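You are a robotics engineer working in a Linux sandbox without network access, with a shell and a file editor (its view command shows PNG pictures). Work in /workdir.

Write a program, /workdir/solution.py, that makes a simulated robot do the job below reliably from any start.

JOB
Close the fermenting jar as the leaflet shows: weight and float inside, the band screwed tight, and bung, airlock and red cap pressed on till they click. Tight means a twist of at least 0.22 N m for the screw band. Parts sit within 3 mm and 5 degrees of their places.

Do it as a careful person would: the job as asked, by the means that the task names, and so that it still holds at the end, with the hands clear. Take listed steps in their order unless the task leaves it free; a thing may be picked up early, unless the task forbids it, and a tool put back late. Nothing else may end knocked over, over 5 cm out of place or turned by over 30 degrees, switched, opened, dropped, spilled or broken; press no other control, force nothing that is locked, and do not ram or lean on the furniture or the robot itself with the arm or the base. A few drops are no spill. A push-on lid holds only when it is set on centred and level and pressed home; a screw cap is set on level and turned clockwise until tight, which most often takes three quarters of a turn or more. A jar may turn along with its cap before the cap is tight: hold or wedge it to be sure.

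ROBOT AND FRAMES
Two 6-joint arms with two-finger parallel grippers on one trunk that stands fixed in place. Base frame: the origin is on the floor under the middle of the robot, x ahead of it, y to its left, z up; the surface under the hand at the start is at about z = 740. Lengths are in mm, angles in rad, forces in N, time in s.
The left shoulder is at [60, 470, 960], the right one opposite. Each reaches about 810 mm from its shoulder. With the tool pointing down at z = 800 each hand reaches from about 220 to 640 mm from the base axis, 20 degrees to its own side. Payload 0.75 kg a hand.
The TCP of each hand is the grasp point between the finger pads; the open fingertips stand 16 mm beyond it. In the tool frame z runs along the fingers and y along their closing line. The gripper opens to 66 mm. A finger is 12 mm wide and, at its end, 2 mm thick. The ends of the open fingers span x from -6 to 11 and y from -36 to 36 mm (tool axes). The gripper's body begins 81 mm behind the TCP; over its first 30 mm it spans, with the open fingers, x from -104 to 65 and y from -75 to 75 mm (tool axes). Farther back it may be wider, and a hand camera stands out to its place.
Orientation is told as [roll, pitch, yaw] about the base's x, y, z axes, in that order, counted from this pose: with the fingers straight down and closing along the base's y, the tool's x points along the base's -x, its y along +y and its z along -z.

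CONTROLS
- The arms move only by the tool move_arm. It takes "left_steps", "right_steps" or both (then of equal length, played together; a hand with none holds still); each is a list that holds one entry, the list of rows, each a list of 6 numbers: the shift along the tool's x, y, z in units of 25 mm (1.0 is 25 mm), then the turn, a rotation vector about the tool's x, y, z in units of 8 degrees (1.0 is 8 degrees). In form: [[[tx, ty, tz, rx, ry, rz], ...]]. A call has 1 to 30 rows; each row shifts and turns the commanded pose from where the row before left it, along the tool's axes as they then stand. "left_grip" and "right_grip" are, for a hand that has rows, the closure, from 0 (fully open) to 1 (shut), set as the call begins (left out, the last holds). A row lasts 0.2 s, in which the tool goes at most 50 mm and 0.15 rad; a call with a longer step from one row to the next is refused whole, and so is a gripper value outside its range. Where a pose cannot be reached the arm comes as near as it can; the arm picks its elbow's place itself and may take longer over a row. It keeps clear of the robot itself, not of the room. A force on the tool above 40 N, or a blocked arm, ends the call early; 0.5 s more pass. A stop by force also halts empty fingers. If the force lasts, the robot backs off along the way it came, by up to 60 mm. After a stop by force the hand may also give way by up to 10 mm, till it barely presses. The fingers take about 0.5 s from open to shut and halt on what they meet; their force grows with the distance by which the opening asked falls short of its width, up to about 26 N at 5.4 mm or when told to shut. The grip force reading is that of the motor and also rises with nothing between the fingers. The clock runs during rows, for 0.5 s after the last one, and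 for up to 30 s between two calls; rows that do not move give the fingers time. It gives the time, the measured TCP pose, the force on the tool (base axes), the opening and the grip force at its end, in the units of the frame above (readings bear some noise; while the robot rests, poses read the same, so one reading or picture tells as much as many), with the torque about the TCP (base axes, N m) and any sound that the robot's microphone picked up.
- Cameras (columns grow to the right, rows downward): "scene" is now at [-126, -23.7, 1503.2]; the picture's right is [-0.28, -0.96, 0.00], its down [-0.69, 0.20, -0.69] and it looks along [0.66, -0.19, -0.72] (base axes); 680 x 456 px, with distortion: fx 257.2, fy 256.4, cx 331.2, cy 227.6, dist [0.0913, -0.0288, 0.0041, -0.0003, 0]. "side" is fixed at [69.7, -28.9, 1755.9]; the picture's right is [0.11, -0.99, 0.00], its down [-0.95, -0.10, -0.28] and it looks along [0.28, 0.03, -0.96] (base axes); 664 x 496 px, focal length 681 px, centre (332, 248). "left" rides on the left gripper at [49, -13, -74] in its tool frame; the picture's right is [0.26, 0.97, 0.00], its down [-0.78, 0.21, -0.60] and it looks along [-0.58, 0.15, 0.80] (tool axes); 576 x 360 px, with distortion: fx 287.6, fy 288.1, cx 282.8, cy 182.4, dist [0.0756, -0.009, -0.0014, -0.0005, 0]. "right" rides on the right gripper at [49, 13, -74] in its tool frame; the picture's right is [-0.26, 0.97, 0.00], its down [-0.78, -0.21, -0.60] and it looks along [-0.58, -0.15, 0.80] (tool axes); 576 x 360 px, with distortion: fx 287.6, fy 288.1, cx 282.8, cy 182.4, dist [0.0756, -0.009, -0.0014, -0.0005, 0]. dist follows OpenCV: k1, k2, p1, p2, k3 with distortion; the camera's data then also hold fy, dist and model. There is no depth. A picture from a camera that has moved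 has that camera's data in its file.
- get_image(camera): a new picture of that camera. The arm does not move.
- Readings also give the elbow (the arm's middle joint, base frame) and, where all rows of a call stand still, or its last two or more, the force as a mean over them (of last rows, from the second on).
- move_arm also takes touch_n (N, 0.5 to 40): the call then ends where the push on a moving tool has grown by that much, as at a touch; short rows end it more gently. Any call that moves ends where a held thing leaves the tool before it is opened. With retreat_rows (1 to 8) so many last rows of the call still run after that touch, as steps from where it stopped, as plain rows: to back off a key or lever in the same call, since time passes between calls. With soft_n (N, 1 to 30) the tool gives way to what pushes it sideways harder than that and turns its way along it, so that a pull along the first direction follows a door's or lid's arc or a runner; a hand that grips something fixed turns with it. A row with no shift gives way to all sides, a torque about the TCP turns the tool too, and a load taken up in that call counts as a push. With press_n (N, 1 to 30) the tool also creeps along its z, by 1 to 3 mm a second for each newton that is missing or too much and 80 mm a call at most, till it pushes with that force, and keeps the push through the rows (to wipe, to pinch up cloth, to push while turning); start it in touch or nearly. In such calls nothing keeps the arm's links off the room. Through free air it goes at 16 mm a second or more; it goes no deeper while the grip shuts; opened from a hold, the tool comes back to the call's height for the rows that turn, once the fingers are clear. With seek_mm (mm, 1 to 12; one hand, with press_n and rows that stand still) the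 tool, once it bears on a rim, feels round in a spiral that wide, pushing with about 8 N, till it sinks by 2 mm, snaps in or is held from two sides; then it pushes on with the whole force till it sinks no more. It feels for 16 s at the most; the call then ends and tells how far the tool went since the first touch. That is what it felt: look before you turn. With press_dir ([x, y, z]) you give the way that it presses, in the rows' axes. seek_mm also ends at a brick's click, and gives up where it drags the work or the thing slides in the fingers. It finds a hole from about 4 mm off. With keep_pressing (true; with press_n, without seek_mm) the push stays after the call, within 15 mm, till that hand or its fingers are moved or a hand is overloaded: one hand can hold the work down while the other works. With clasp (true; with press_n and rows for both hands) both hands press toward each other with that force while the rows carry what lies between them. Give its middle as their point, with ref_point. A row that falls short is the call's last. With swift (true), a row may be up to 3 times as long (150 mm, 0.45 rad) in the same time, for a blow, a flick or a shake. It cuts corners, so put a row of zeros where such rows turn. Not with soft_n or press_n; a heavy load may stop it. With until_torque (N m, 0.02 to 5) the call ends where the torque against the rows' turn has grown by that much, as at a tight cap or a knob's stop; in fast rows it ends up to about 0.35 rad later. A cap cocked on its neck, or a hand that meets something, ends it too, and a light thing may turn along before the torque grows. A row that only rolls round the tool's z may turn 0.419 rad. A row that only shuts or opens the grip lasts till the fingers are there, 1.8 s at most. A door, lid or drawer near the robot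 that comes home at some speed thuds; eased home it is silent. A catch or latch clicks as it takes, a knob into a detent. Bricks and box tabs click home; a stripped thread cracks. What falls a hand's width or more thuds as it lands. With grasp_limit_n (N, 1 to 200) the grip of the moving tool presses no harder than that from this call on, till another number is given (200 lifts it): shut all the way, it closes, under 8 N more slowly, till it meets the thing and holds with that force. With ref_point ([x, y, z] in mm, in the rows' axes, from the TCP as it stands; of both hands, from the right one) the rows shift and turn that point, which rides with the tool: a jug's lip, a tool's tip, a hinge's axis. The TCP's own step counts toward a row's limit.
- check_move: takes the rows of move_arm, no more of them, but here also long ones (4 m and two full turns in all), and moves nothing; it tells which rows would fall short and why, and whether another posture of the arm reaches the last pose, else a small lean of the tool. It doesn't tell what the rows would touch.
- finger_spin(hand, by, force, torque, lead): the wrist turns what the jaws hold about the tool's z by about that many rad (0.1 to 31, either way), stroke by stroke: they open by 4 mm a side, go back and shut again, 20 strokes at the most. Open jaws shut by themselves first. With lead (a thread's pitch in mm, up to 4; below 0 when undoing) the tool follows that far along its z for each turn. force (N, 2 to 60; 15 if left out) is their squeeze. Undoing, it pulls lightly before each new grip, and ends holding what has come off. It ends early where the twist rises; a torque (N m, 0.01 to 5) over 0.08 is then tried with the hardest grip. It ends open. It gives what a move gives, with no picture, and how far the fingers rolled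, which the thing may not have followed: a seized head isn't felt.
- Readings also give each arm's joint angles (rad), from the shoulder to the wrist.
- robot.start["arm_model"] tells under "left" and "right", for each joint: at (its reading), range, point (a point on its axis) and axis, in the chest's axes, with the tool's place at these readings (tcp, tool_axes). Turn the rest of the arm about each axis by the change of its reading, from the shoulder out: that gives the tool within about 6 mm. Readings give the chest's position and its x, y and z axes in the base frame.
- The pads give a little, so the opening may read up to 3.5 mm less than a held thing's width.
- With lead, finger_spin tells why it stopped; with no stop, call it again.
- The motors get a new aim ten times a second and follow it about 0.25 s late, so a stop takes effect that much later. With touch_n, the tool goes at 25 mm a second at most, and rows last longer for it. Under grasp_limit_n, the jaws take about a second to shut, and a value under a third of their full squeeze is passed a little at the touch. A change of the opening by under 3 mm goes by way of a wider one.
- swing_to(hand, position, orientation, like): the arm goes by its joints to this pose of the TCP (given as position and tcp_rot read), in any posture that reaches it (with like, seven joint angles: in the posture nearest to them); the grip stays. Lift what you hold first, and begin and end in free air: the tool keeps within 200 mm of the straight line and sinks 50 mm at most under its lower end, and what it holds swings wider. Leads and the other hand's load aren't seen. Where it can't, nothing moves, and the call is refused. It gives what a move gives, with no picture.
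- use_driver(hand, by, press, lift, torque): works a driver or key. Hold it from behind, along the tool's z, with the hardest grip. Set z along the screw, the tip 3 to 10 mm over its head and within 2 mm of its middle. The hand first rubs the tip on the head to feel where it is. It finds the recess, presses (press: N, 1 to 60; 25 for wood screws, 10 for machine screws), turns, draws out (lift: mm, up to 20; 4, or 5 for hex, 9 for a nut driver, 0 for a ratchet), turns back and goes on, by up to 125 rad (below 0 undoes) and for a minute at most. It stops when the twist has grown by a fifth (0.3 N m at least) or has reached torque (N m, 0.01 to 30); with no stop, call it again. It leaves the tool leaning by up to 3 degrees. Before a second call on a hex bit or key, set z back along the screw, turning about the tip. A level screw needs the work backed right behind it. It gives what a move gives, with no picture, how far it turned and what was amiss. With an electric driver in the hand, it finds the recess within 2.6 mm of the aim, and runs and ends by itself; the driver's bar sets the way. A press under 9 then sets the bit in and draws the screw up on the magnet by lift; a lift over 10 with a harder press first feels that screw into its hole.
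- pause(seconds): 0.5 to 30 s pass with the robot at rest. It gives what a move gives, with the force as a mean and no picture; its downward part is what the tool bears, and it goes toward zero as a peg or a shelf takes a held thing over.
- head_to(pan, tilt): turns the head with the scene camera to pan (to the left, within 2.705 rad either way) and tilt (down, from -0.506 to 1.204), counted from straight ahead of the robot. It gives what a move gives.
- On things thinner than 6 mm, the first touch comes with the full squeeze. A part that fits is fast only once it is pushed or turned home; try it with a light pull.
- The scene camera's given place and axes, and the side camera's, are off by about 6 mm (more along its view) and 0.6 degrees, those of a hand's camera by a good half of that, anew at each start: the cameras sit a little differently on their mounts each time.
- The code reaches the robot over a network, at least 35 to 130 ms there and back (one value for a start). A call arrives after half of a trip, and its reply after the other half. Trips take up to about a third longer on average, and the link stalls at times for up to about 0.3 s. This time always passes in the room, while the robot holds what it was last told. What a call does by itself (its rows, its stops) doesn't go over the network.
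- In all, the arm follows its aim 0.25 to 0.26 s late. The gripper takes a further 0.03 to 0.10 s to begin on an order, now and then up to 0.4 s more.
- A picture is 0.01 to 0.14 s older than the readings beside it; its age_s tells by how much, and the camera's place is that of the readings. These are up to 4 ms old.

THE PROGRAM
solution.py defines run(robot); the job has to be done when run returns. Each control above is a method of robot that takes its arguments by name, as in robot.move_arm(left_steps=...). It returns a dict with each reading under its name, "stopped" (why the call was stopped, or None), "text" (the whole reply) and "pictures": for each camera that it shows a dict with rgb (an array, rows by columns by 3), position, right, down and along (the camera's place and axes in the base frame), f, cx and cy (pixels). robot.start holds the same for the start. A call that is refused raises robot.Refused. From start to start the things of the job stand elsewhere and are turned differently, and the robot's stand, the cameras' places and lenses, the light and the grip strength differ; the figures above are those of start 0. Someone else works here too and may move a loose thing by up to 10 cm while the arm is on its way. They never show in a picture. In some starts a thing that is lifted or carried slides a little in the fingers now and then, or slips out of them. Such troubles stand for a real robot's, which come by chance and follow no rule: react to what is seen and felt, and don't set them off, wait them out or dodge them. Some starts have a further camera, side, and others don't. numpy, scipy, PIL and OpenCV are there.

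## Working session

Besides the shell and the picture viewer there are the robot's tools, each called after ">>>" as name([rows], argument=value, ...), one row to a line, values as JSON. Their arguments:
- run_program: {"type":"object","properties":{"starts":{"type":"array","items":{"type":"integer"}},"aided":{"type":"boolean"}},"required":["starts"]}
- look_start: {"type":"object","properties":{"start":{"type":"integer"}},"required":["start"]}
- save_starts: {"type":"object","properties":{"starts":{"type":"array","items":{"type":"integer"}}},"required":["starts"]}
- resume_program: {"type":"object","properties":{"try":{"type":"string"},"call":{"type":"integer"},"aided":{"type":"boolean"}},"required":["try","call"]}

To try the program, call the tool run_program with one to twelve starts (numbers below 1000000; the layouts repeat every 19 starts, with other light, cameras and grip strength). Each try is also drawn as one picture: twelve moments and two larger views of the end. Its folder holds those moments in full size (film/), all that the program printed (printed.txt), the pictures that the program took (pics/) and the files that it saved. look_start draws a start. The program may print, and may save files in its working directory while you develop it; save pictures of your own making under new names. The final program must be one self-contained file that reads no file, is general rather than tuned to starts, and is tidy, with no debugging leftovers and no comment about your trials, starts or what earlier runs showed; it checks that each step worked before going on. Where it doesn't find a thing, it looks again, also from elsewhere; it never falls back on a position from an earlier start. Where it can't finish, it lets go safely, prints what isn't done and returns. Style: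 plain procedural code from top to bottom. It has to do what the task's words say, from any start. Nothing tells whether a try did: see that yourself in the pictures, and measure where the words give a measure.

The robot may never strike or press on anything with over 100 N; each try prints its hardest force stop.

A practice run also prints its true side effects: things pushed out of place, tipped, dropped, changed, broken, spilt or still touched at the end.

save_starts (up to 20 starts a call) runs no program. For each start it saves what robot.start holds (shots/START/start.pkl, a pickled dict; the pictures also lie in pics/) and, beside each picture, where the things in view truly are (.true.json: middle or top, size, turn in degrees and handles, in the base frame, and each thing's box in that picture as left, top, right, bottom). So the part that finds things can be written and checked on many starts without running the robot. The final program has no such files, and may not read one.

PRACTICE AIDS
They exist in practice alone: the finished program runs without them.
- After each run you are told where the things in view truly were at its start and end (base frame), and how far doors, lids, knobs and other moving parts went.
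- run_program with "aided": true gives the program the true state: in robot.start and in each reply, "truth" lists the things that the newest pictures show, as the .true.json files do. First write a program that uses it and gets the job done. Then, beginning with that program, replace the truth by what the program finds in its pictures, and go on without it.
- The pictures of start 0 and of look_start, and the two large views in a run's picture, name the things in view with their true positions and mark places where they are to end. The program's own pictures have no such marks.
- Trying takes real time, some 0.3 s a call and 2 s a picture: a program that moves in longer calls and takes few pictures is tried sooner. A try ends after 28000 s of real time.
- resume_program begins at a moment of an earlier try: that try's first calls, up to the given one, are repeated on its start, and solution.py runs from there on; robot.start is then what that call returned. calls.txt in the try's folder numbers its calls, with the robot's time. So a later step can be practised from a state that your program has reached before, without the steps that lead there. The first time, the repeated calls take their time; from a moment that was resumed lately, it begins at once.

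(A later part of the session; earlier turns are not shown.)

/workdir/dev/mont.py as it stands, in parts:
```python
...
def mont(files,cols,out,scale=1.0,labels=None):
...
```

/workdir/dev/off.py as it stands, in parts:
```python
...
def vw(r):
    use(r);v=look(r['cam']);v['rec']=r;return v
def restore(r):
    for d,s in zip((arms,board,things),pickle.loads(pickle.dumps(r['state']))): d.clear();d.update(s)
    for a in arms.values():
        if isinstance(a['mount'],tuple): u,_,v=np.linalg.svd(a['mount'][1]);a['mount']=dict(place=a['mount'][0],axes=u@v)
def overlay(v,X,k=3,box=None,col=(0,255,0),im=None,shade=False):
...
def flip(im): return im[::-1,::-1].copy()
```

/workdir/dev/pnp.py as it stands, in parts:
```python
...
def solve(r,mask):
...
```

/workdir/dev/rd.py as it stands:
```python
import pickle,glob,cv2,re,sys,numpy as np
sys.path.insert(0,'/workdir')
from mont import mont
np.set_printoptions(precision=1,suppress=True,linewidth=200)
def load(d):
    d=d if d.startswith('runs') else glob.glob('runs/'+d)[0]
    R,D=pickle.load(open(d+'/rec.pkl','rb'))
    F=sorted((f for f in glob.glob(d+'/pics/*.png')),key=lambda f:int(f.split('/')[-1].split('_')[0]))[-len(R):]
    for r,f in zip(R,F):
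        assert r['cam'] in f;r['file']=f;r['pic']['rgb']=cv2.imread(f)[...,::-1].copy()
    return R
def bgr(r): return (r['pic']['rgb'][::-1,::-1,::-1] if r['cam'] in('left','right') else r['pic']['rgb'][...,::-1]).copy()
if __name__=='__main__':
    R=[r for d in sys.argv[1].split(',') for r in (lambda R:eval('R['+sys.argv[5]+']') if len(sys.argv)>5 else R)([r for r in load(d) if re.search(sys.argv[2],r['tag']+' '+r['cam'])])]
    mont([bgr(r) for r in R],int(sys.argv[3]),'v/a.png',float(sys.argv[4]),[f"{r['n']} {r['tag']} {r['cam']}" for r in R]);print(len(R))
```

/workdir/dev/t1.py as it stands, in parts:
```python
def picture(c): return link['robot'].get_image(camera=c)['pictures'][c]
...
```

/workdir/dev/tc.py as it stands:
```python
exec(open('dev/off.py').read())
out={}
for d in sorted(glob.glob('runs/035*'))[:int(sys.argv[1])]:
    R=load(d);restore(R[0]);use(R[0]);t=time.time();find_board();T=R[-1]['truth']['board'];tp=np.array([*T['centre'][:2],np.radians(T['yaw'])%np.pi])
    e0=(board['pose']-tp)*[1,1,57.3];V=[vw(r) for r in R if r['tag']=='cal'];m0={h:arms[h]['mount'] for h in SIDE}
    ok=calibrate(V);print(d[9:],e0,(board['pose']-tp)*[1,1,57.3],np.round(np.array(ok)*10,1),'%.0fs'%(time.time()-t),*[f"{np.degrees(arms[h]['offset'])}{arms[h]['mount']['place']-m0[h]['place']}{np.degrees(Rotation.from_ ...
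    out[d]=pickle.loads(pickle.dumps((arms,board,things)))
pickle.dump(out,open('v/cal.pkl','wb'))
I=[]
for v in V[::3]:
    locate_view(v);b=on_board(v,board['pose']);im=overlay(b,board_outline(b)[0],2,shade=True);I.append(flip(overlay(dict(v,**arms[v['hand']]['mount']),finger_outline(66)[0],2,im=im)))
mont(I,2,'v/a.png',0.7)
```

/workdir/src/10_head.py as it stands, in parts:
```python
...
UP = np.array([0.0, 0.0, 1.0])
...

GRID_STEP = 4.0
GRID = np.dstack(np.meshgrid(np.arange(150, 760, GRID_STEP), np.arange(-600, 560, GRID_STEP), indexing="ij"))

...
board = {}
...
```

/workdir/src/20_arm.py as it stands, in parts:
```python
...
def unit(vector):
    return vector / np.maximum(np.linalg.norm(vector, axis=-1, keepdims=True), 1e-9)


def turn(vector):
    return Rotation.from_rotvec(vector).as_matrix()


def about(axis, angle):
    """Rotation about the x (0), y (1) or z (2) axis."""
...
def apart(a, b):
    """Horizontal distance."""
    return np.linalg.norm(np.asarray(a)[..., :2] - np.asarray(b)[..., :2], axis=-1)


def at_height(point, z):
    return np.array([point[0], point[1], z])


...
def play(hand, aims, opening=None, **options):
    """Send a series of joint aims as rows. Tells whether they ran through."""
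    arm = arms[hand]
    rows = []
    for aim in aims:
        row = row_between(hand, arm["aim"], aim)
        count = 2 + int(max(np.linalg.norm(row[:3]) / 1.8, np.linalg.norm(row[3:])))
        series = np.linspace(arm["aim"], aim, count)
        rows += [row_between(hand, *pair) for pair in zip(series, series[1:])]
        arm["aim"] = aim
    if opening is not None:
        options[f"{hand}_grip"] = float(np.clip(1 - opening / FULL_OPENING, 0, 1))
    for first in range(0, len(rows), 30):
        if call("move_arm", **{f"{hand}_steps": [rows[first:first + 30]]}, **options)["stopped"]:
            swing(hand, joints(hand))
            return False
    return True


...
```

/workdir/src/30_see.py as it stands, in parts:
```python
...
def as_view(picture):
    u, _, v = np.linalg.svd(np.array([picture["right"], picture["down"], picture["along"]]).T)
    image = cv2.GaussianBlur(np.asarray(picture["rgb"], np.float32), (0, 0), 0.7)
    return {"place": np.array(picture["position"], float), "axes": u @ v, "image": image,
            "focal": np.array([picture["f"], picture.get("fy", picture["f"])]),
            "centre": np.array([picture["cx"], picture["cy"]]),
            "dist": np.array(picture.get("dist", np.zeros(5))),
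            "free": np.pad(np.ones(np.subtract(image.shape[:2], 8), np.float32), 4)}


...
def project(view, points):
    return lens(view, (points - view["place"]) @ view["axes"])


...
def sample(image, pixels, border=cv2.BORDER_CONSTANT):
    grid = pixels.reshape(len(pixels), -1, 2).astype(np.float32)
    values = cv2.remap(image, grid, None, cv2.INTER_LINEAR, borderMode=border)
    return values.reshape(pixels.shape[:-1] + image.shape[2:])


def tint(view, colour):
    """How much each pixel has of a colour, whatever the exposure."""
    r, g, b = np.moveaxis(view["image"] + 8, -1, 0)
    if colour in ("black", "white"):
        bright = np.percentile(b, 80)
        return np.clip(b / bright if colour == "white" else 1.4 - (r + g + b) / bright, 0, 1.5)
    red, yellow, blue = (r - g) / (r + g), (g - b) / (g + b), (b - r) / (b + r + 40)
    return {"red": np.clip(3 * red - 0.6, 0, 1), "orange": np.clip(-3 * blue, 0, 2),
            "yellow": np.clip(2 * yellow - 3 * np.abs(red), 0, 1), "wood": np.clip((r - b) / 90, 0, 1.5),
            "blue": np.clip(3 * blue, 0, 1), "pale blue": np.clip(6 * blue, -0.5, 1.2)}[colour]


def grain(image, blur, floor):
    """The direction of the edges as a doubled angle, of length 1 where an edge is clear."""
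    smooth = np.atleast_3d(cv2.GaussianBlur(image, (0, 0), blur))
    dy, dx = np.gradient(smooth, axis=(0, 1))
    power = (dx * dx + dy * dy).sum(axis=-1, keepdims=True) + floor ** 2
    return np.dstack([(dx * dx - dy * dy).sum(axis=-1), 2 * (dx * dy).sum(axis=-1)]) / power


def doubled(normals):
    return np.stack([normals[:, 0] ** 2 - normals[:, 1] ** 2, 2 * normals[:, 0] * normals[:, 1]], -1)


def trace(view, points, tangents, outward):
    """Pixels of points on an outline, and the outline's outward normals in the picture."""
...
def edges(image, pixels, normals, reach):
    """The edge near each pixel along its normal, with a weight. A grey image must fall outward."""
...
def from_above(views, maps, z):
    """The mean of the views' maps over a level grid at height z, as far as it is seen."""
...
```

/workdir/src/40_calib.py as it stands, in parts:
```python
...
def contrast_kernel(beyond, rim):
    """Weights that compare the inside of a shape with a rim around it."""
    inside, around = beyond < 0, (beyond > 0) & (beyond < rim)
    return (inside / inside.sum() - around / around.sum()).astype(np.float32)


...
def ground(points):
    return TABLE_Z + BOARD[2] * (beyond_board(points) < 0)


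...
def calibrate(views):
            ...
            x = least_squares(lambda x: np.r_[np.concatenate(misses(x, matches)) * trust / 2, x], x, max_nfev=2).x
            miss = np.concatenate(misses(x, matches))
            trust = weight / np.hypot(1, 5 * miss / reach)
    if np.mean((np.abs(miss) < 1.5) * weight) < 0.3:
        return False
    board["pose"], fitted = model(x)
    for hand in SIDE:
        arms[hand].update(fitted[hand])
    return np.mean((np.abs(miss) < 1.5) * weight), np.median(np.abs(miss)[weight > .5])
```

View /workdir/v/a.png

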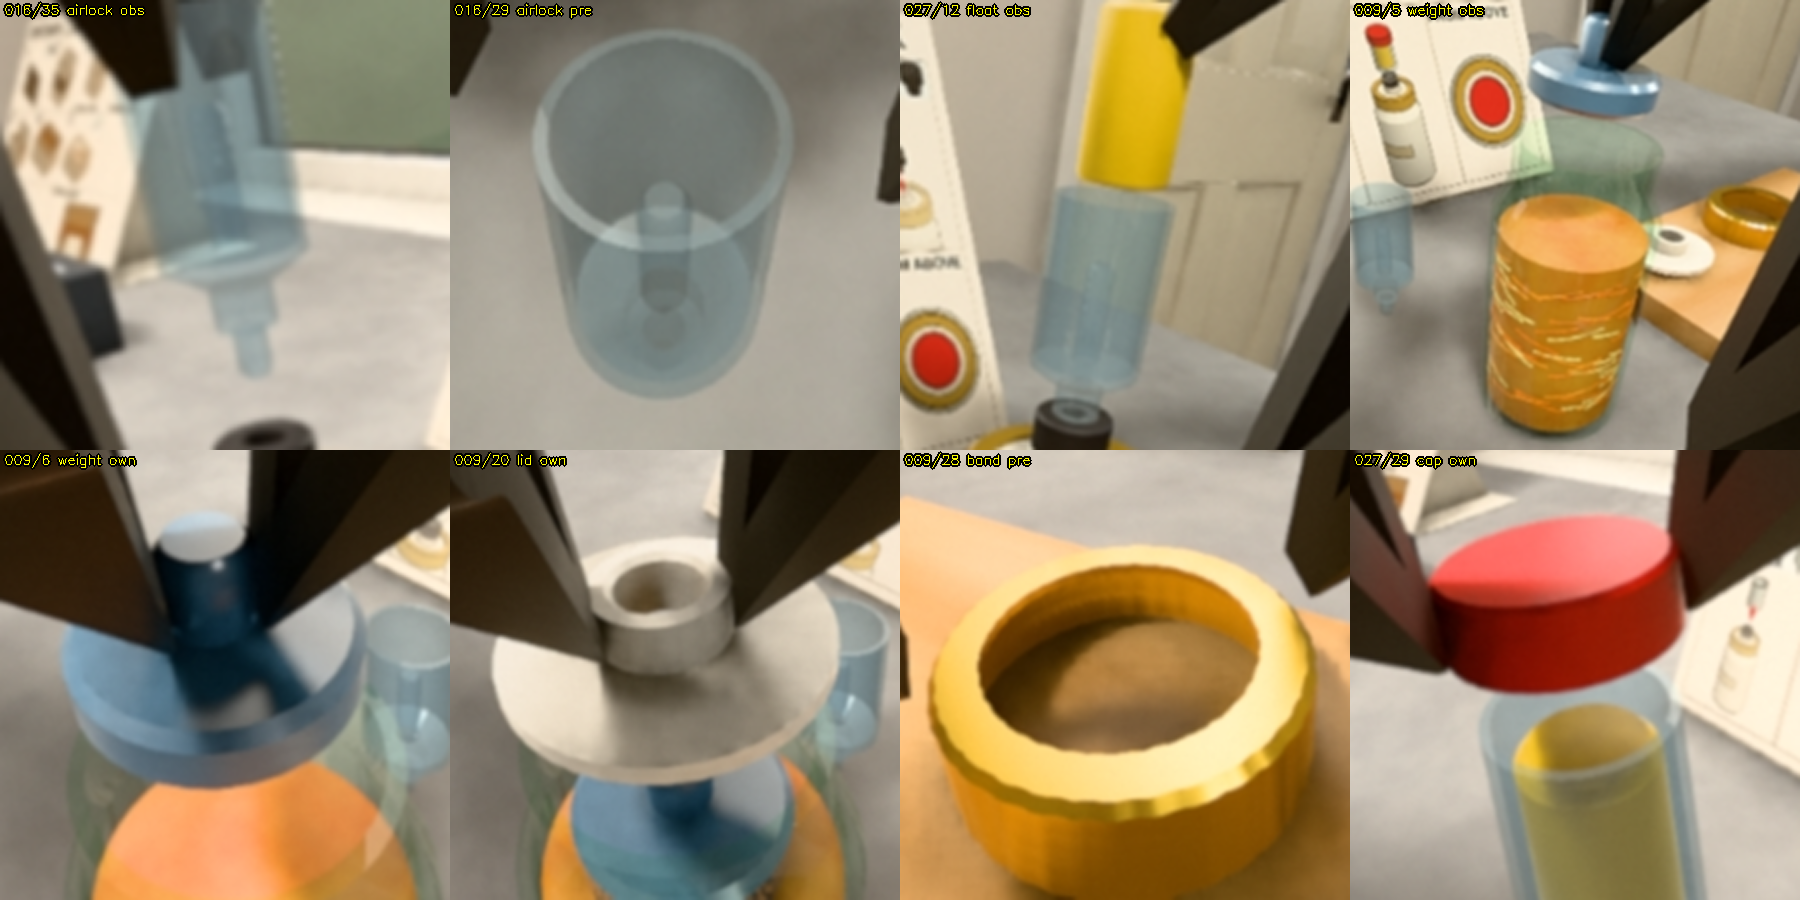

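```bash
cd /workdir && python3 - <<'EOF'
import re
s=open('src/40_calib.py').read()
s=s.replace("    return np.mean((np.abs(miss) < 1.5) * weight), np.median(np.abs(miss)[weight > .5])\n","    return True\n")
open('src/40_calib.py','w').write(s)
s=open('src/10_head.py').read()
s=s.replace("GRID_STEP = 4.0",'''# Every part is round. Its profile runs through (radius, height), outward along the bottom first.
PROFILE = {
    "jar": [(0, 4), (31, 4), (31, 99), (0, 99)],
    "weight": [(0, 0), (23.3, 0), (23.3, 8), (21.3, 10), (7, 10), (7, 24.5), (5.5, 26), (0, 26)],
    "lid": [(8.3, 0), (24.5, 0), (24.5, 6), (28.5, 6), (28.5, 9), (11.7, 9), (11.7, 18), (8.3, 18)],
    "band": [(29.5, 0), (31.8, 0), (31.8, 16.5), (30.3, 18), (23, 18), (23, 16), (29.5, 16)],
    "bung": [(4.5, 0), (8, 0), (8, 12), (12, 12), (12, 24), (4.5, 24)],
    "airlock": [(0, 0), (4, 0), (4, 12), (7, 12), (7, 22), (16, 26), (16, 76), (0, 76)],
    "float": [(0, 0), (12, 0), (12, 39), (10, 41), (0, 41)],
    "cap": [(0, 0), (19, 0), (19, 12), (0, 12)],
}
COLOUR = {"jar": "orange", "weight": "blue", "lid": "white", "band": "yellow", "bung": "black",
          "airlock": "pale blue", "float": "yellow", "cap": "red"}
# Parts that are known by the border of their colour alone, not by their inner edges.
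GLASSY = ("jar", "airlock")

GRID_STEP = 4.0''')
open('src/10_head.py','w').write(s)
EOF
cat > src/50_parts.py <<'EOF'

# ---------------------------------------------------------------- finding and measuring the parts

def body(name, foot, axis=UP):
    return {"name": name, "foot": np.array(foot, float), "axis": np.array(axis, float), "match": 0.0}


def size(name):
    """Radius and height."""
    return np.max(PROFILE[name], axis=0)


def hides(part, points, eye):
    """Which points the part hides from the eye."""
    rays = points[:, None] + unit(eye - points)[:, None] * np.arange(1.5, 90, 1.2)[:, None] - part["foot"]
    z = rays @ part["axis"]
    r = np.sqrt(np.maximum((rays * rays).sum(axis=-1) - z * z, 0)) + 0.1
    profile = PROFILE[part["name"]]
    inside = np.zeros(r.shape, bool)
    for (r0, z0), (r1, z1) in zip(profile, profile[1:] + profile[:1]):
        if z0 != z1:
            inside ^= ((z0 > z) != (z1 > z)) & (r < r0 + (z - z0) * (r1 - r0) / (z1 - z0))
    return inside.any(axis=1)


def outline(part, eye, others=()):
    """Points, tangents and outward directions along the edges of the part that the eye sees."""
    height = (eye - part["foot"]) @ part["axis"]
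    toward = eye - part["foot"] - height * part["axis"]
    distance = np.linalg.norm(toward)
    frame = np.array([unit(toward), np.cross(part["axis"], unit(toward)), part["axis"]])
    corners = np.array(PROFILE[part["name"]], float)
    sides = np.roll(corners, -1, axis=0) - corners
    normals = unit(sides[:, ::-1] * [1, -1])
    lines = []
    for k, (r, z) in enumerate(corners):
        for angle in np.linspace(0, 2 * np.pi, int(2.5 * r), endpoint=False):
            facing = normals[[k - 1, k]] @ [distance * np.cos(angle) - r, height - z] > 0
            if facing.sum() == 1 or (facing.all() and part["name"] not in GLASSY and normals[k - 1] @ normals[k] < 0.5):
                lines.append((angle, (r, 0, z), (0, 1, 0), np.insert(normals[k - 1] + normals[k], 1, 0)))
        if sides[k, 1] > 4 and sides[k, 0] == 0 and r < 0.9 * distance:
            lines += [(sense * np.arccos(r / distance), (r, 0, level), UP, (1, 0, 0))
                      for sense in (1, -1) for level in np.arange(z + 1.5, z + sides[k, 1] - 1, 2.0)]
    turns = turn(np.outer([line[0] for line in lines], UP))
    points, tangents, outward = np.einsum("nij,nkj->kni", turns, np.array([line[1:] for line in lines])) @ frame
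    points = points + part["foot"]
    solids = [part] + [other for other in others if other["name"] not in (part["name"], "airlock")]
    seen = ~np.any([hides(solid, points, eye) for solid in solids], axis=0)
    return points[seen], tangents[seen], outward[seen]


def drawn(view, part, others=()):
    """The part's outline as far as the picture shows it: points, pixels and normals."""
    points, tangents, outward = outline(part, view["place"], others)
    pixels, normals = trace(view, points, tangents, outward)
    seen = sample(view["free"], pixels) > 0.9
    return points[seen], pixels[seen], normals[seen]


def plate(view, name):
    """The image in which a part's edges are sought."""
    return 60 * tint(view, COLOUR[name]) if name in GLASSY else view["image"]


def likeness(view, part, reach, others=()):
    """How well the part's outline fits the picture when it is shifted by up to reach pixels."""
    points, tangents, outward = outline(part, view["place"], others)
    pixels, normals = trace(view, points, tangents, outward)
    image = plate(view, part["name"])
    if image.ndim == 2:
        slope = -np.dstack(np.gradient(cv2.GaussianBlur(image, (0, 0), 1.2))[::-1])
        field = slope / np.hypot(np.linalg.norm(slope, axis=-1, keepdims=True), 2.0)
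    else:
        field, normals = grain(image, 1.0, 3.0), doubled(normals)
    field = np.pad(field * view["free"][..., None], ((2 * reach + 1,) * 2, (2 * reach + 1,) * 2, (0, 0)))
    total = np.zeros((2 * reach + 1, 2 * reach + 1), np.float32)
    corners = np.clip(np.round(pixels).astype(int) + reach + 1, 0, np.array(field.shape[1::-1]) - len(total))
    for (x, y), normal in zip(corners, normals):
        total += field[y:y + len(total), x:x + len(total)] @ normal
    return total / (len(points) + 10)


def search(views, part, span, rise=0.0, others=()):
    """The part shifted to where it fits the views best, within span sideways and rise upward."""
    across, upward = np.arange(-span, span + 0.1, 0.7), np.arange(-rise, rise + 0.1, 1.0)
    shifts = np.stack(np.meshgrid(across, across, upward), axis=-1)
    middle = part["foot"] + size(part["name"])[1] / 2 * part["axis"]
    score = -0.05 * (np.linalg.norm(shifts, axis=-1) / span) ** 2
    for view in views:
        if len(drawn(view, part, others)[0]) > 15:
            moves = project(view, middle + shifts) - project(view, middle)
            reach = int(min(np.abs(moves).max(), 100)) + 2
            score = score + sample(cv2.dilate(likeness(view, part, reach, others), None), moves + reach)
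    return dict(part, foot=part["foot"] + shifts.reshape(-1, 3)[score.argmax()])


def fit(views, parts, spreads, others=(), play=1.0):
    """Fit parts to the edges in the views. A spread tells how far a part may shift sideways,
    rise and tilt. The first camera counts as exact; the others may be off by play."""
    parts, views = [dict(part) for part in parts], [dict(view) for view in views]
    spread = np.r_[np.array(spreads)[:, [0, 0, 1, 2, 2]].ravel(), np.zeros(3), np.full(3 * len(views) - 3, play)]
    total = np.zeros(len(spread))
    for reach in (6, 4, 3, 2):
        rows, misses, weights, owners = [np.zeros((0, len(spread)))], [], [], []
        for i, view in enumerate(views):
            for j, part in enumerate(parts):
                points, pixels, normals = drawn(view, part, [*parts, *others])
                if len(points) < 8:
                    continue
                found, weight = edges(plate(view, part["name"]), pixels, normals, reach)
                slope = np.array([((project(view, points + 0.1 * step) - pixels) * normals).sum(axis=1) * 10
                                  for step in np.eye(3)]).T
                row = np.zeros((len(points), len(spread)))
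                row[:, 5 * j:5 * j + 5] = np.c_[slope, np.cross(points - part["foot"], slope)[:, :2]]
                row[:, 5 * len(parts) + 3 * i:][:, :3] = -slope
                rows.append(row * spread)
                misses += list(((found - pixels) * normals).sum(axis=1))
                weights += list(weight)
                owners += [j] * len(points)
        rows, misses, weights, owners = np.vstack(rows), np.array(misses), np.array(weights), np.array(owners)
        left = misses * 0.3
        for _ in range(6):
            trust = weights / (1 + (4 * left / reach) ** 2) / 2
            step = np.linalg.solve((rows.T * trust) @ rows + np.eye(len(spread)), (rows.T * trust) @ misses - total)
            left = misses - rows @ step
        total += step
        change = np.split(step * spread, [5 * len(parts)])
        for j, (part, part_change) in enumerate(zip(parts, change[0].reshape(-1, 5))):
            part["foot"] = part["foot"] + part_change[:3]
            part["axis"] = turn([*part_change[3:], 0]) @ part["axis"]
            part["match"] = (np.minimum(2 * weights, 1) * (np.abs(left) < 1))[owners == j].sum() / ((owners == j).sum() + 10)
        for view, view_change in zip(views, change[1].reshape(-1, 3)):
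            view["place"] = view["place"] + view_change
    return parts


def candidates(views, name, count=4):
    """The places where the views agree that something of the part's colour and size stands."""
    radius, height = size(name)
    level = {"weight": 10, "lid": 9, "airlock": 52, "jar": 60, "float": 28}.get(name, height - 4)
    colour = from_above(views, [tint(view, COLOUR[name]) for view in views], ground(GRID) + level)
    span = np.arange(-14, 15) * GRID_STEP
    score = cv2.filter2D(colour, -1, contrast_kernel(np.hypot(*np.meshgrid(span, span)) - radius, 16))
    found = []
    for _ in range(count):
        place = GRID.reshape(-1, 2)[score.argmax()]
        found.append(dict(body(name, at_height(place, ground(place))), colour=score.max()))
        score[apart(GRID, place) < 30] = -1
    return found

EOF
python3 - <<'EOF'
s=open('/workdir/src/30_see.py').read()
old=s[s.index("def tint(view, colour):"):s.index("def grain(")]
new='''def tint(view, colour):
    """How much each pixel has of a colour, whatever the exposure."""
    if not view["tints"]:
        r, g, b = np.moveaxis(view["image"] + 8, -1, 0)
        red, yellow, blue = (r - g) / (r + g), (g - b) / (g + b), (b - r) / (b + r + 40)
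        bright = float(np.percentile(b, 80))
        view["tints"].update({
            "red": np.clip(3 * red - 0.6, 0, 1), "orange": np.clip(-3 * blue, 0, 2),
            "yellow": np.clip(2 * yellow - 3 * np.abs(red), 0, 1), "wood": np.clip((r - b) / 90, 0, 1.5),
            "blue": np.clip(3 * blue, 0, 1), "pale blue": np.clip(6 * blue, -2, 1.2),
            "white": np.clip(b / bright, 0, 1.5), "black": np.clip(1.4 - (r + g + b) / bright, 0, 1.5)})
    return view["tints"][colour]


'''
s=s.replace(old,new).replace('''"dist": np.array(picture.get("dist", np.zeros(5))),''','''"dist": np.array(picture.get("dist", np.zeros(5))), "tints": {},''')
s=s.replace('''    grid = pixels.reshape(len(pixels), -1, 2).astype(np.float32)
''','''    if not len(pixels):
        return np.zeros(pixels.shape[:-1] + image.shape[2:])
    grid = pixels.reshape(len(pixels), -1, 2).astype(np.float32)
''')
open('/workdir/src/30_see.py','w').write(s)
EOF
cat > dev/tf.py <<'EOF'
exec(open('dev/off.py').read())
C=pickle.load(open('v/cal.pkl','rb'))
H=dict(jar=135,weight=26,lid=18,band=18,bung=24,airlock=76,float=41,cap=12)
for d in sorted(C)[int(sys.argv[1]):int(sys.argv[2])]:
    R=load(d);restore(dict(state=C[d]));V=[vw(r) for r in R if r['tag'] in sys.argv[3].split(',')];T=R[-1]['truth'];print(d);t0=time.time()
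    tb=T['board'];ty=np.radians(tb['yaw'])%np.pi
    for n in PROFILE:
        tp=about(2,board['pose'][2]-ty)[:2,:2]@(np.array(T[n]['centre'][:2])-tb['centre'][:2])+board['pose'][:2];tp=np.r_[tp,T[n]['centre'][2]-H[n]/2]
        s=f'  {n:8s}'
        for c in candidates(V,n,2):
            f=fit(V,[search(V,c,10)],[(5,2,.005)])[0];e=f['foot']-tp
            s+=f" | c{c['colour']:.2f} m{f['match']:.2f} "+(f"{apart(c['foot'],tp):.0f} {e}" if abs(e).max()<15 else 'x')
        print(s)
    print(time.time()-t0)
EOF
python3 dev/tf.py 0 3 cal
```

```text
runs/035_start16
  jar      | c0.61 m0.15 x | c0.60 m0.74 3 [-1.2  1.2 -0.1]
  weight   | c0.44 m0.78 1 [-1.   0.1  0.8] | c0.12 m0.24 x
  lid      | c0.39 m0.66 2 [-1.2  0.2  0.1] | c0.21 m0.17 x
  band     | c0.25 m0.91 5 [ 0.2 -0.3 -0.2] | c0.20 m0.55 x
  bung     | c0.36 m0.76 9 [-0.6  0.8 -1. ] | c0.29 m0.17 x
  airlock  | c0.57 m0.34 x | c0.52 m0.46 20 [-0.1 -1.   2.5]
  float    | c0.34 m0.88 2 [ 0.1 -0.1 -0.2] | c0.22 m0.28 x
  cap      | c0.62 m0.88 2 [ 0.1 -0.8 -1.1] | c0.17 m0.31 x
6.8085105419158936
runs/035_start17
  jar      | c0.68 m0.11 x | c0.46 m0.22 x
  weight   | c0.38 m0.85 1 [0.2 0.2 0.6] | c0.05 m0.26 x
  lid      | c0.50 m0.77 2 [ 0.5 -0.   0. ] | c0.23 m0.26 x
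  band     | c0.40 m0.88 4 [-0.4  0.2 -0.3] | c0.21 m0.21 x
  bung     | c0.31 m0.78 9 [ 0.6  0.3 -1.5] | c0.20 m0.15 x
  airlock  | c0.52 m0.10 x | c0.39 m0.67 3 [ 0.6  0.3 -0.1]
  float    | c0.35 m0.93 6 [-0.3  0.2 -0.1] | c0.22 m0.50 x
  cap      | c0.60 m0.95 5 [-0.9 -0.5 -1.3] | c0.14 m0.35 x
6.18886137008667
runs/035_start18
  jar      | c0.65 m0.13 x | c0.51 m0.83 16 [ 2.3  2.6 -1.3]
  weight   | c0.14 m0.82 0 [ 0.7 -0.4  0.8] | c0.03 m0.25 x
  lid      | c0.30 m0.72 1 [ 0.7 -0.9  0. ] | c0.26 m0.15 x
  band     | c0.29 m0.91 3 [-0.2 -0.3 -0.1] | c0.25 m0.47 x
  bung     | c0.36 m0.78 17 [ 1.2  0.1 -0.9] | c0.21 m0.33 x
  airlock  | c0.37 m0.51 1 [ 1.2 -0.5 -0. ] | c0.33 m0.05 x
  float    | c0.26 m0.87 11 [ 0.3  0.  -0.1] | c0.25 m0.30 x
  cap      | c0.28 m0.86 2 [ 0.3 -0.5 -1. ] | c0.20 m0.30 x
6.631592273712158
```

```bash
cd /workdir && cat > dev/tm.py <<'EOF'
exec(open('dev/off.py').read())
C=pickle.load(open('v/cal.pkl','rb'));I=[];N=[]
for d in sys.argv[1].split(','):
    d='runs/035_start'+d
    R=load(d);restore(dict(state=C[d]));V=[vw(r) for r in R if r['tag'] in sys.argv[2].split(',')];T=R[-1]['truth']
    for n,l in(('jar',60),('lid',9),('band',14),('bung',20),('airlock',52)):
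        m=from_above(V,[tint(v,COLOUR[n]) for v in V],ground(GRID)+l);im=cv2.applyColorMap(np.clip((m+.3)*130,0,255).astype(np.uint8),cv2.COLORMAP_JET)
        c=(np.array(T[n]['centre'][:2])-GRID[0,0])/4;cv2.circle(im,(int(c[1]),int(c[0])),12,(255,255,255),1);I.append(flip(im));N.append(d[-7:]+n)
mont(I,5,'v/a.png',1.25,N)
EOF
python3 dev/tm.py 16,17,18,2,9 cal
```

```text
(no output)
```

View /workdir/v/a.png

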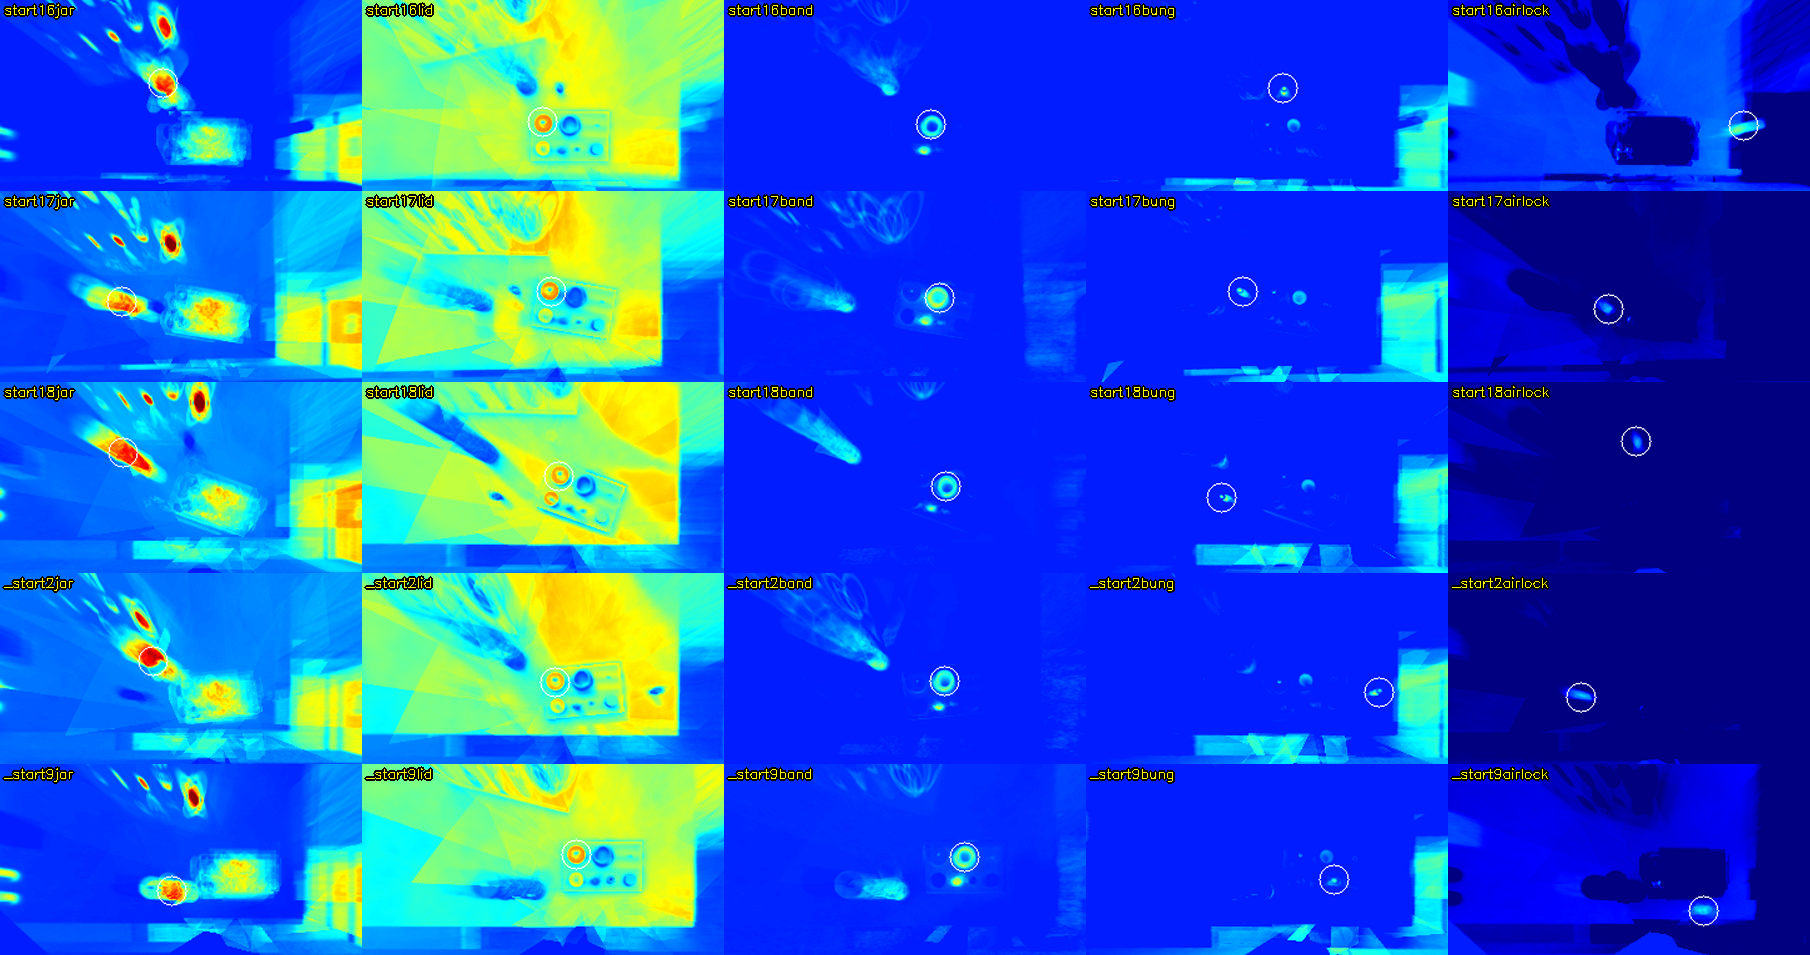

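```bash
cd /workdir && python3 - <<'EOF'
s=open('/workdir/src/30_see.py').read()
old=s[s.index("def tint(view, colour):"):s.index("def grain(")]
new='''def tint(view, colour):
    """How much each pixel has of a colour, whatever the exposure and the colour cast."""
    if not view["tints"]:
        pixels = view["image"][::4, ::4].reshape(-1, 3) + 8
        pale = pixels[pixels[:, 2] >= np.percentile(pixels[:, 2], 70)]
        r, g, b = np.moveaxis((view["image"] + 8) / np.median(pale, axis=0), -1, 0)
        red, yellow, blue = (r - g) / (r + g), (g - b) / (g + b), (b - r) / (b + r + 0.25)
        view["tints"].update({
            "red": np.clip(3 * (red - yellow) - 0.4, 0, 1), "yellow": np.clip(2 * yellow - 3 * np.abs(red), 0, 1),
            "orange": np.clip(np.minimum(-3 * blue, 5 * yellow), 0, 2), "wood": np.clip(2 * (r - b), 0, 1.5),
            "blue": np.clip(3 * blue, 0, 1), "pale blue": np.clip(6 * blue, -2, 1.2),
            "white": np.clip(np.minimum(r, b), 0, 1.5), "black": np.clip(1.5 - 2 * np.maximum(r, b), 0, 1)})
    return view["tints"][colour]


'''
s=s.replace(old,new)
open('/workdir/src/30_see.py','w').write(s)
s=open('/workdir/src/50_parts.py').read()
s=s[:s.index("def candidates(")]+'''def candidates(views, name, count=5):
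    """The places where the views agree that something of the part's colour and shape stands."""
    radius = size(name)[0]
    levels = [z for r, z in PROFILE[name] if r > radius - 3]
    low, high = min(levels), max(levels)
    feet = np.dstack([GRID, ground(GRID)]).astype(np.float32)
    total, sightings = 0.0, 1.0
    for view in views:
        away = unit((feet - view["place"]) * [1, 1, 0])
        across = np.cross(UP, away)
        rims = [(-away, low, -1), (away, high, 1), (across, (low + high) / 2, 0), (-across, (low + high) / 2, 0)]
        colour, contrasts, seen = np.maximum(tint(view, COLOUR[name]), -0.2), [], 1.0
        for outward, z, rise in rims:
            inner, outer = (project(view, feet + (radius + gap) * outward + (z + gap * rise) * UP) for gap in (-3, 5))
            contrasts.append(sample(colour, inner) - sample(colour, outer))
            seen = seen * sample(view["free"], inner) * sample(view["free"], outer)
        total, sightings = total + seen * np.sort(contrasts, axis=0)[:3].mean(axis=0), sightings + seen
    score, found = total / sightings, []
    for _ in range(count):
        found.append(dict(body(name, feet.reshape(-1, 3)[score.argmax()]), colour=score.max()))
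        score[apart(GRID, found[-1]["foot"]) < 25] = -9
    return found

'''
open('/workdir/src/50_parts.py','w').write(s)
s=open('/workdir/src/10_head.py').read()
s=s.replace("np.arange(150, 760, GRID_STEP), np.arange(-600, 560, GRID_STEP)","np.arange(180, 700, GRID_STEP), np.arange(-540, 420, GRID_STEP)")
open('/workdir/src/10_head.py','w').write(s)
s=open('/workdir/dev/tf.py').read()
s=s[:s.index("    for n in PROFILE:")].replace("print(d);","")+'''    s=d[14:]
    for n in PROFILE:
        tp=about(2,board['pose'][2]-ty)[:2,:2]@(np.array(T[n]['centre'][:2])-tb['centre'][:2])+board['pose'][:2];tp=np.r_[tp,T[n]['centre'][2]-H[n]/2]
        cs=candidates(V,n,4);good=[i for i,c in enumerate(cs) if apart(c['foot'],tp)<15];bad=[c for c in cs if apart(c['foot'],tp)>40][:1]
        s+=f' |{n[:3]}'
        if good:
            c=cs[good[0]];f=fit(V,[search(V,c,10)],[(5,2,.005)])[0];s+=f"{'!'*good[0]} {c['colour']*100:.0f}/{f['match']*100:.0f} e{apart(f['foot'],tp):.0f}"
        else: s+=' MISS'
        for c in bad: f=fit(V,[search(V,c,10)],[(5,2,.005)])[0];s+=f" ({c['colour']*100:.0f}/{f['match']*100:.0f})"
    print(s,'%.0fs'%(time.time()-t0))
'''
open('/workdir/dev/tf.py','w').write(s)
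EOF
sed -i "s/np.round(np.array(ok)\*10,1)/ok/" dev/tc.py; python3 dev/tc.py 12 | cut -c1-70; (OMP_NUM_THREADS=1 python3 dev/tf.py 0 6 cal & OMP_NUM_THREADS=1 python3 dev/tf.py 6 12 cal; wait)
```

```text
start16 [-9.   3.   1.7] [-4.9 -3.9 -0.8] True 2s [ 0.5 -0.1  0.2  0.6
start17 [  1.  -12.    1.2] [3.1 4.2 1.1] True 2s [-0.  -0.3  0.2 -1.2
start18 [-11.   1.   1.] [ 1.5 -3.5 -0.2] True 2s [-1.2 -0.2 -0.3  4.6
start2 [-3.   4.   0.3] [ 3.5 -1.4 -0.6] True 2s [ 0.6  0.3 -0.  -1.  
start26 [-15.   -7.   -0.5] [ 5.1  1.5 -0.1] True 2s [-0.2  0.3  0.1 -
start4 [2.  2.  0.5] [ 7.  -0.9  0.1] True 2s [-1.5 -0.5  0.5  3.9 -1.
start41 [-13.   1.  -1.] [ 1.3 -4.4 -0.8] True 2s [ 0.1 -0.  -0.1  1.6
start53 [-7. -4.  2.] [0.8 2.6 0.9] True 2s [-0.2  0.2 -0.1 -0.8  1.6 
start63 [-9.   3.  -1.1] [-5.  -2.1 -0.5] True 2s [ 0.2 -0.1  0.2  0.4
start8 [2.  2.  0.4] [ 3.3 -2.1 -0.7] True 2s [ 0.4 -0.1  0.4  0.1 -2.
start88 [6.  2.  2.1] [1.4 2.2 0.4] True 2s [-0.1  0.4 -0.4 -0.6  0.4 
start9 [-6.  -6.   1.7] [ 0.2 -3.  -0. ] True 2s [ 0.8 -0.2 -0.1 -0.5 
16 |jar 68/74 e2 (20/15) |wei 29/78 e1 (5/29) |lid 44/66 e1 (9/27) |ban 39/91 e0 (13/56) |bun 67/76 e1 (15/26) |air 25/46 e2 (14/10) |flo 51/88 e0 (13/30) |cap 42/88 e1 (7/20) 8s
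17 |jar 49/79 e3 (19/11) |wei 30/85 e0 (4/30) |lid 57/77 e1 (14/40) |ban 51/88 e0 (7/61) |bun 62/77 e1 (21/25) |air 28/68 e1 (21/12) |flo 49/93 e0 (20/27) |cap 43/94 e1 (10/31) 7s
18 |jar MISS (27/11) |wei 18/80 e1 (4/43) |lid 23/72 e1 (15/13) |ban 37/90 e0 (19/55) |bun 65/76 e2 (23/33) |air 33/46 e0 (10/9) |flo 22/87 e0 (19/60) |cap 31/82 e1 7s
2 |jar 61/77 e1 (23/34) |wei 35/80 e1 (5/30) |lid 37/74 e2 (17/20) |ban 41/87 e1 (14/51) |bun 67/72 e0 (21/28) |air 24/31 e4 (21/7) |flo 33/82 e0 (14/29) |cap 40/84 e0 (19/41) 7s
26 |jar 69/76 e2 (21/11) |wei 32/79 e1 (4/19) |lid 44/74 e1 (15/12) |ban 46/89 e0 (17/51) |bun 76/75 e1 (13/16) |air! 24/37 e2 (29/10) |flo 49/93 e0 (17/54) |cap 39/94 e1 (10/30) 7s
4 |jar 38/78 e3 (24/18) |wei 37/77 e1 (6/19) |lid 50/70 e0 (20/23) |ban 60/85 e0 (16/44) |bun 71/71 e2 (14/23) |air! 29/35 e2 (33/6) |flo 64/90 e1 (20/25) |cap 36/87 e0 7s
41 |jar 64/91 e6 (15/8) |wei 41/78 e1 (4/28) |lid 56/74 e2 (18/38) |ban 51/86 e1 (14/42) |bun 74/68 e4 (16/22) |air 27/44 e4 (22/5) |flo 71/91 e1 (15/29) |cap 46/92 e1 (12/27) 7s
53 |jar 102/87 e2 (16/24) |wei 36/80 e1 (5/21) |lid 57/77 e1 (16/42) |ban 50/88 e0 (20/49) |bun 67/73 e3 (15/35) |air 31/35 e3 (22/11) |flo 62/91 e0 (20/52) |cap 39/94 e1 (10/36) 7s
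63 |jar 74/84 e3 (22/12) |wei 28/80 e0 (5/21) |lid 53/76 e1 (16/35) |ban 45/86 e1 (18/54) |bun 67/66 e2 (16/26) |air 33/55 e1 (13/4) |flo 51/88 e1 (17/30) |cap 49/91 e1 (26/42) 8s
8 |jar 76/75 e2 (16/9) |wei 33/81 e1 (4/20) |lid 40/70 e1 (15/19) |ban 60/88 e1 (16/51) |bun 75/77 e0 (19/21) |air! 25/41 e1 (26/11) |flo 44/91 e1 (13/31) |cap 47/93 e1 (14/36) 8s
88 |jar 78/74 e3 (17/59) |wei 40/83 e1 (3/28) |lid 47/67 e1 (22/15) |ban 56/88 e1 (9/53) |bun 71/73 e2 (17/27) |air! 27/49 e3 (30/10) |flo 43/91 e0 (19/30) |cap 32/88 e1 (5/26) 8s
9 |jar 55/83 e0 (19/14) |wei 29/84 e0 (5/18) |lid 46/73 e0 (16/40) |ban 38/90 e0 (10/39) |bun 33/45 e4 (17/15) |air 25/23 e1 (15/10) |flo 59/90 e0 (20/46) |cap 40/88 e0 (18/38) 7s
```

```bash
cd /workdir && cat > dev/tv.py <<'EOF'
exec(open('dev/off.py').read())
C=pickle.load(open('v/cal.pkl','rb'));I=[]
H=dict(jar=135,weight=26,lid=18,band=18,bung=24,airlock=76,float=41,cap=12)
n=sys.argv[1]
for d in sys.argv[2].split(','):
    d='runs/035_start'+d
    R=load(d);restore(dict(state=C[d]));V=[vw(r) for r in R if r['tag'] in('cal','survey')];T=R[-1]['truth']
    c=body(n,np.array(T[n]['centre'])-H[n]/2*UP);f=fit(V,[search(V,c,12)],[(5,2,.005)])[0]
    V=[v for v in V if len(drawn(v,f)[0])>0.8*len(outline(f,v['place'])[0])];V.sort(key=lambda v:np.linalg.norm(v['place']-f['foot']))
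    for v in V[:1]:
        g=fit([v],[f],[(3,1,.005)])[0];X=drawn(v,g)[0];k=int(sys.argv[3]);I.append(flip(overlay(v,X,k,300)))
        p=plate(v,n)
        if p.ndim==2: im=cv2.resize(cv2.cvtColor(np.clip(p*2+60,0,255).astype(np.uint8),cv2.COLOR_GRAY2BGR),None,fx=k,fy=k);I.append(flip(overlay(v,X,k,300,im=im)))
        print(d,g['match'])
mont(I,6,'v/a.png',1,['']*len(I))
EOF
python3 dev/tv.py airlock 2,4,8,9,16,26 4
```

```text
runs/035_start2 0.26774566731554394
runs/035_start4 0.3320789337158203
runs/035_start8 0.16847417520922284
runs/035_start9 0.19459156114227918
runs/035_start16 0.24243093996631856
runs/035_start26 0.3091087681906564
```

View /workdir/v/a.png

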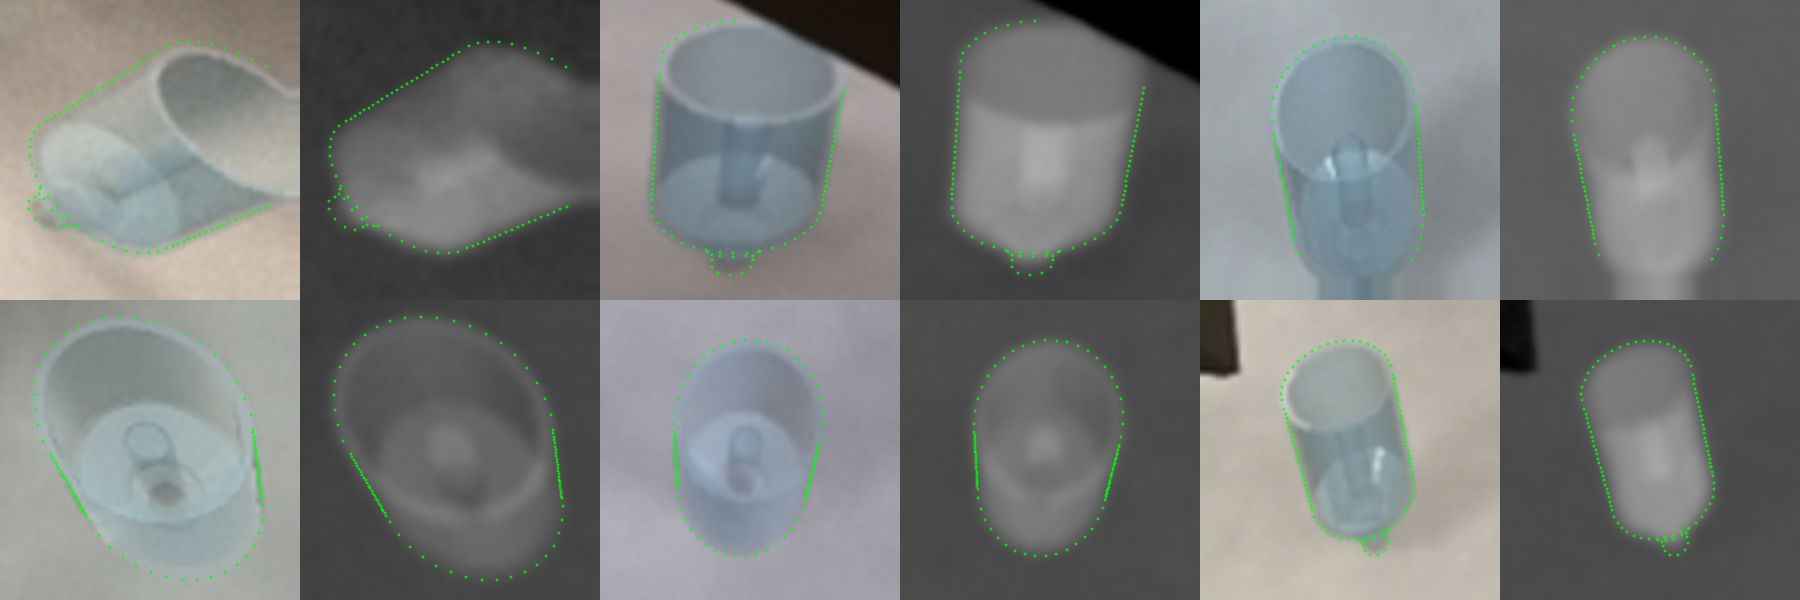

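```bash
cd /workdir && cat dev/ctl.py; grep -l "5\.6" dev/e*.py; ls -t dev/e*.py | tr '\n' ' '; for f in $(grep -l "27" dev/e[89].py dev/e1[01].py); do echo "== $f"; cat $f; done | head -90
```

```text
DQ={'left':np.radians([.75,.03,.13,-1.75,-.73,-1.8]),'right':np.radians([-1.03,.17,-.17,2.42,.55,-2.1])}
TOOL={'left':np.array([-2.,0,-1.3]),'right':np.array([-1.5,0,-1.5])}
TIP=np.array([4.6,0,16.])
def joints(h): return np.delete(S['last'][h+'_joint angles'],2)
def corr(h,q):
    p0,R0=fk(h,q);p1,R1=fk(h,q+DQ[h]);return R0.T@(p1+R1@(TOOL[h]+TIP)-p0),R0.T@R1
def tip(h):
    p,R=pose(h);d,M=corr(h,joints(h));return p+R@d,R@M
def toread(h,p,R):
    p=np.array(p,float);d,M=corr(h,ik(h,p-R@TIP,R));R=R@M.T;return p-R@d,R
def goto(h,p,R=None,**kw):
    R=S['R',h] if R is None else R;S['R',h]=R
    return go(h,*toread(h,p,R),**kw)
def descend(h,p,step=8,tol=0.7,n=25):
    p=np.array(p,float)
    for i in range(n):
        e=p-tip(h)[0]
        if e[2]>-tol: break
        e[2]=max(e[2],-step);go(h,S['cmd'][h][0]+e*[.7,.7,1],mm=4)
        if S['last'][h+'_wrist_force'][2]>9: log('contact');break
    rep(h,'descended',p)
def rep(h,t,p=None):
    r=S['last'];q=ik(h,*pose(h));T=fk(h,q,True)[2].T@np.r_[np.array(r[h+'_wrist_force'])/1000,r[h+'_wrist_torque']]
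    ex=[l for l in r['text'].split('\n') if not l.startswith(('left','right','chest','head','clock'))]
    log(t,'tip',(tip(h)[0]-(0 if p is None else np.array(p))).round(1),'lag',(pose(h)[0]-S['cmd'][h][0]).round(1),'dq',((q-ik(h,*S['cmd'][h]))*1000).round(0),'tau',T.round(1),'F',r[h+'_wrist_force'],'w',r[h+'_grip_width'],r[h+'_finger_force'],*ex)
def tr(*names):
    for n in names:
        t=[v for k,v in S['truth'].items() if k.endswith(n)][0];log('   truth',n,t['centre'],t['yaw'],t['tilt'],t['foot_top_z'])
    return np.array([*t['centre'][:2],t['foot_top_z'][0]])
KP=np.array([60,265,250,90,270,10.])
def push(h,F,**kw):
    q=ik(h,*S['cmd'][h]);J=fk(h,q,True)[2];d=J@(J[:3].T@np.array([0,0,-F])/1000/KP);p,R=S['cmd'][h]
    return go(h,p+d[:3],Rot.from_rotvec(d[3:]).as_matrix()@R,mm=2,**kw)
def ascend(h,dz,step=5):
    p=tip(h)[0]+[0,0,dz]
    for i in range(30):
        e=p-tip(h)[0]
        if e[2]<1: break
        go(h,S['cmd'][h][0]+[e[0]*.7,e[1]*.7,step],mm=3)
    rep(h,'ascended',p)
def upright():
    t=S['truth']['fermenting jar'];assert t['tilt']<8
def nod(h,dz,**kw):
    p,R=S['cmd'][h];d=p-shoulder(h);ax=np.cross(d,[0,0,1.]);M=Rot.from_rotvec(ax*dz/(ax@ax)).as_matrix()
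    return go(h,shoulder(h)+M@d,M@R,**kw)
dev/e18.py dev/e17.py dev/e16.py dev/e15.py dev/e14.py dev/e13.py dev/e12.py dev/e11.py dev/e10.py dev/e9.py dev/e8.py dev/e7.py dev/e6.py dev/e5.py dev/e4.py dev/e3.py dev/errfit.py dev/e2.py dev/e1.py == dev/e9.py
def run(robot):
  D=[]
  try:
    init(robot);h='right';p=np.array([500,-230,740.]);a=azim(h,p)
    goto(h,p+[0,0,100],lean(a,0.4),grip=1.);goto(h,p+[0,0,15]);descend(h,p+[0,0,-3]);rep(h,'at')
    KP[:]=[100,270,300,90,270,10]
    push(h,20);rep(h,'push');p0,R0=S['cmd'][h];g=np.random.default_rng(0)
    for i in range(70):
        go(h,p0+g.normal(size=3)*[3,3,2],Rot.from_rotvec(g.normal(size=3)*0.015).as_matrix()@R0,still=3);r=note(robot.pause(seconds=1))
        D.append((S['cmd'][h],{k:v for k,v in r.items() if k.startswith(h)}))
    for s in (.5,.5,.5,.5,2,2,2,2): r=robot.pause(seconds=s);log(s,r[h+'_mean force'],r[h+'_wrist_force'],r[h+'_wrist_torque'])
    go(h,p0+[0,0,60])
  finally:
    pickle.dump(D,open('d.pkl','wb'))
```

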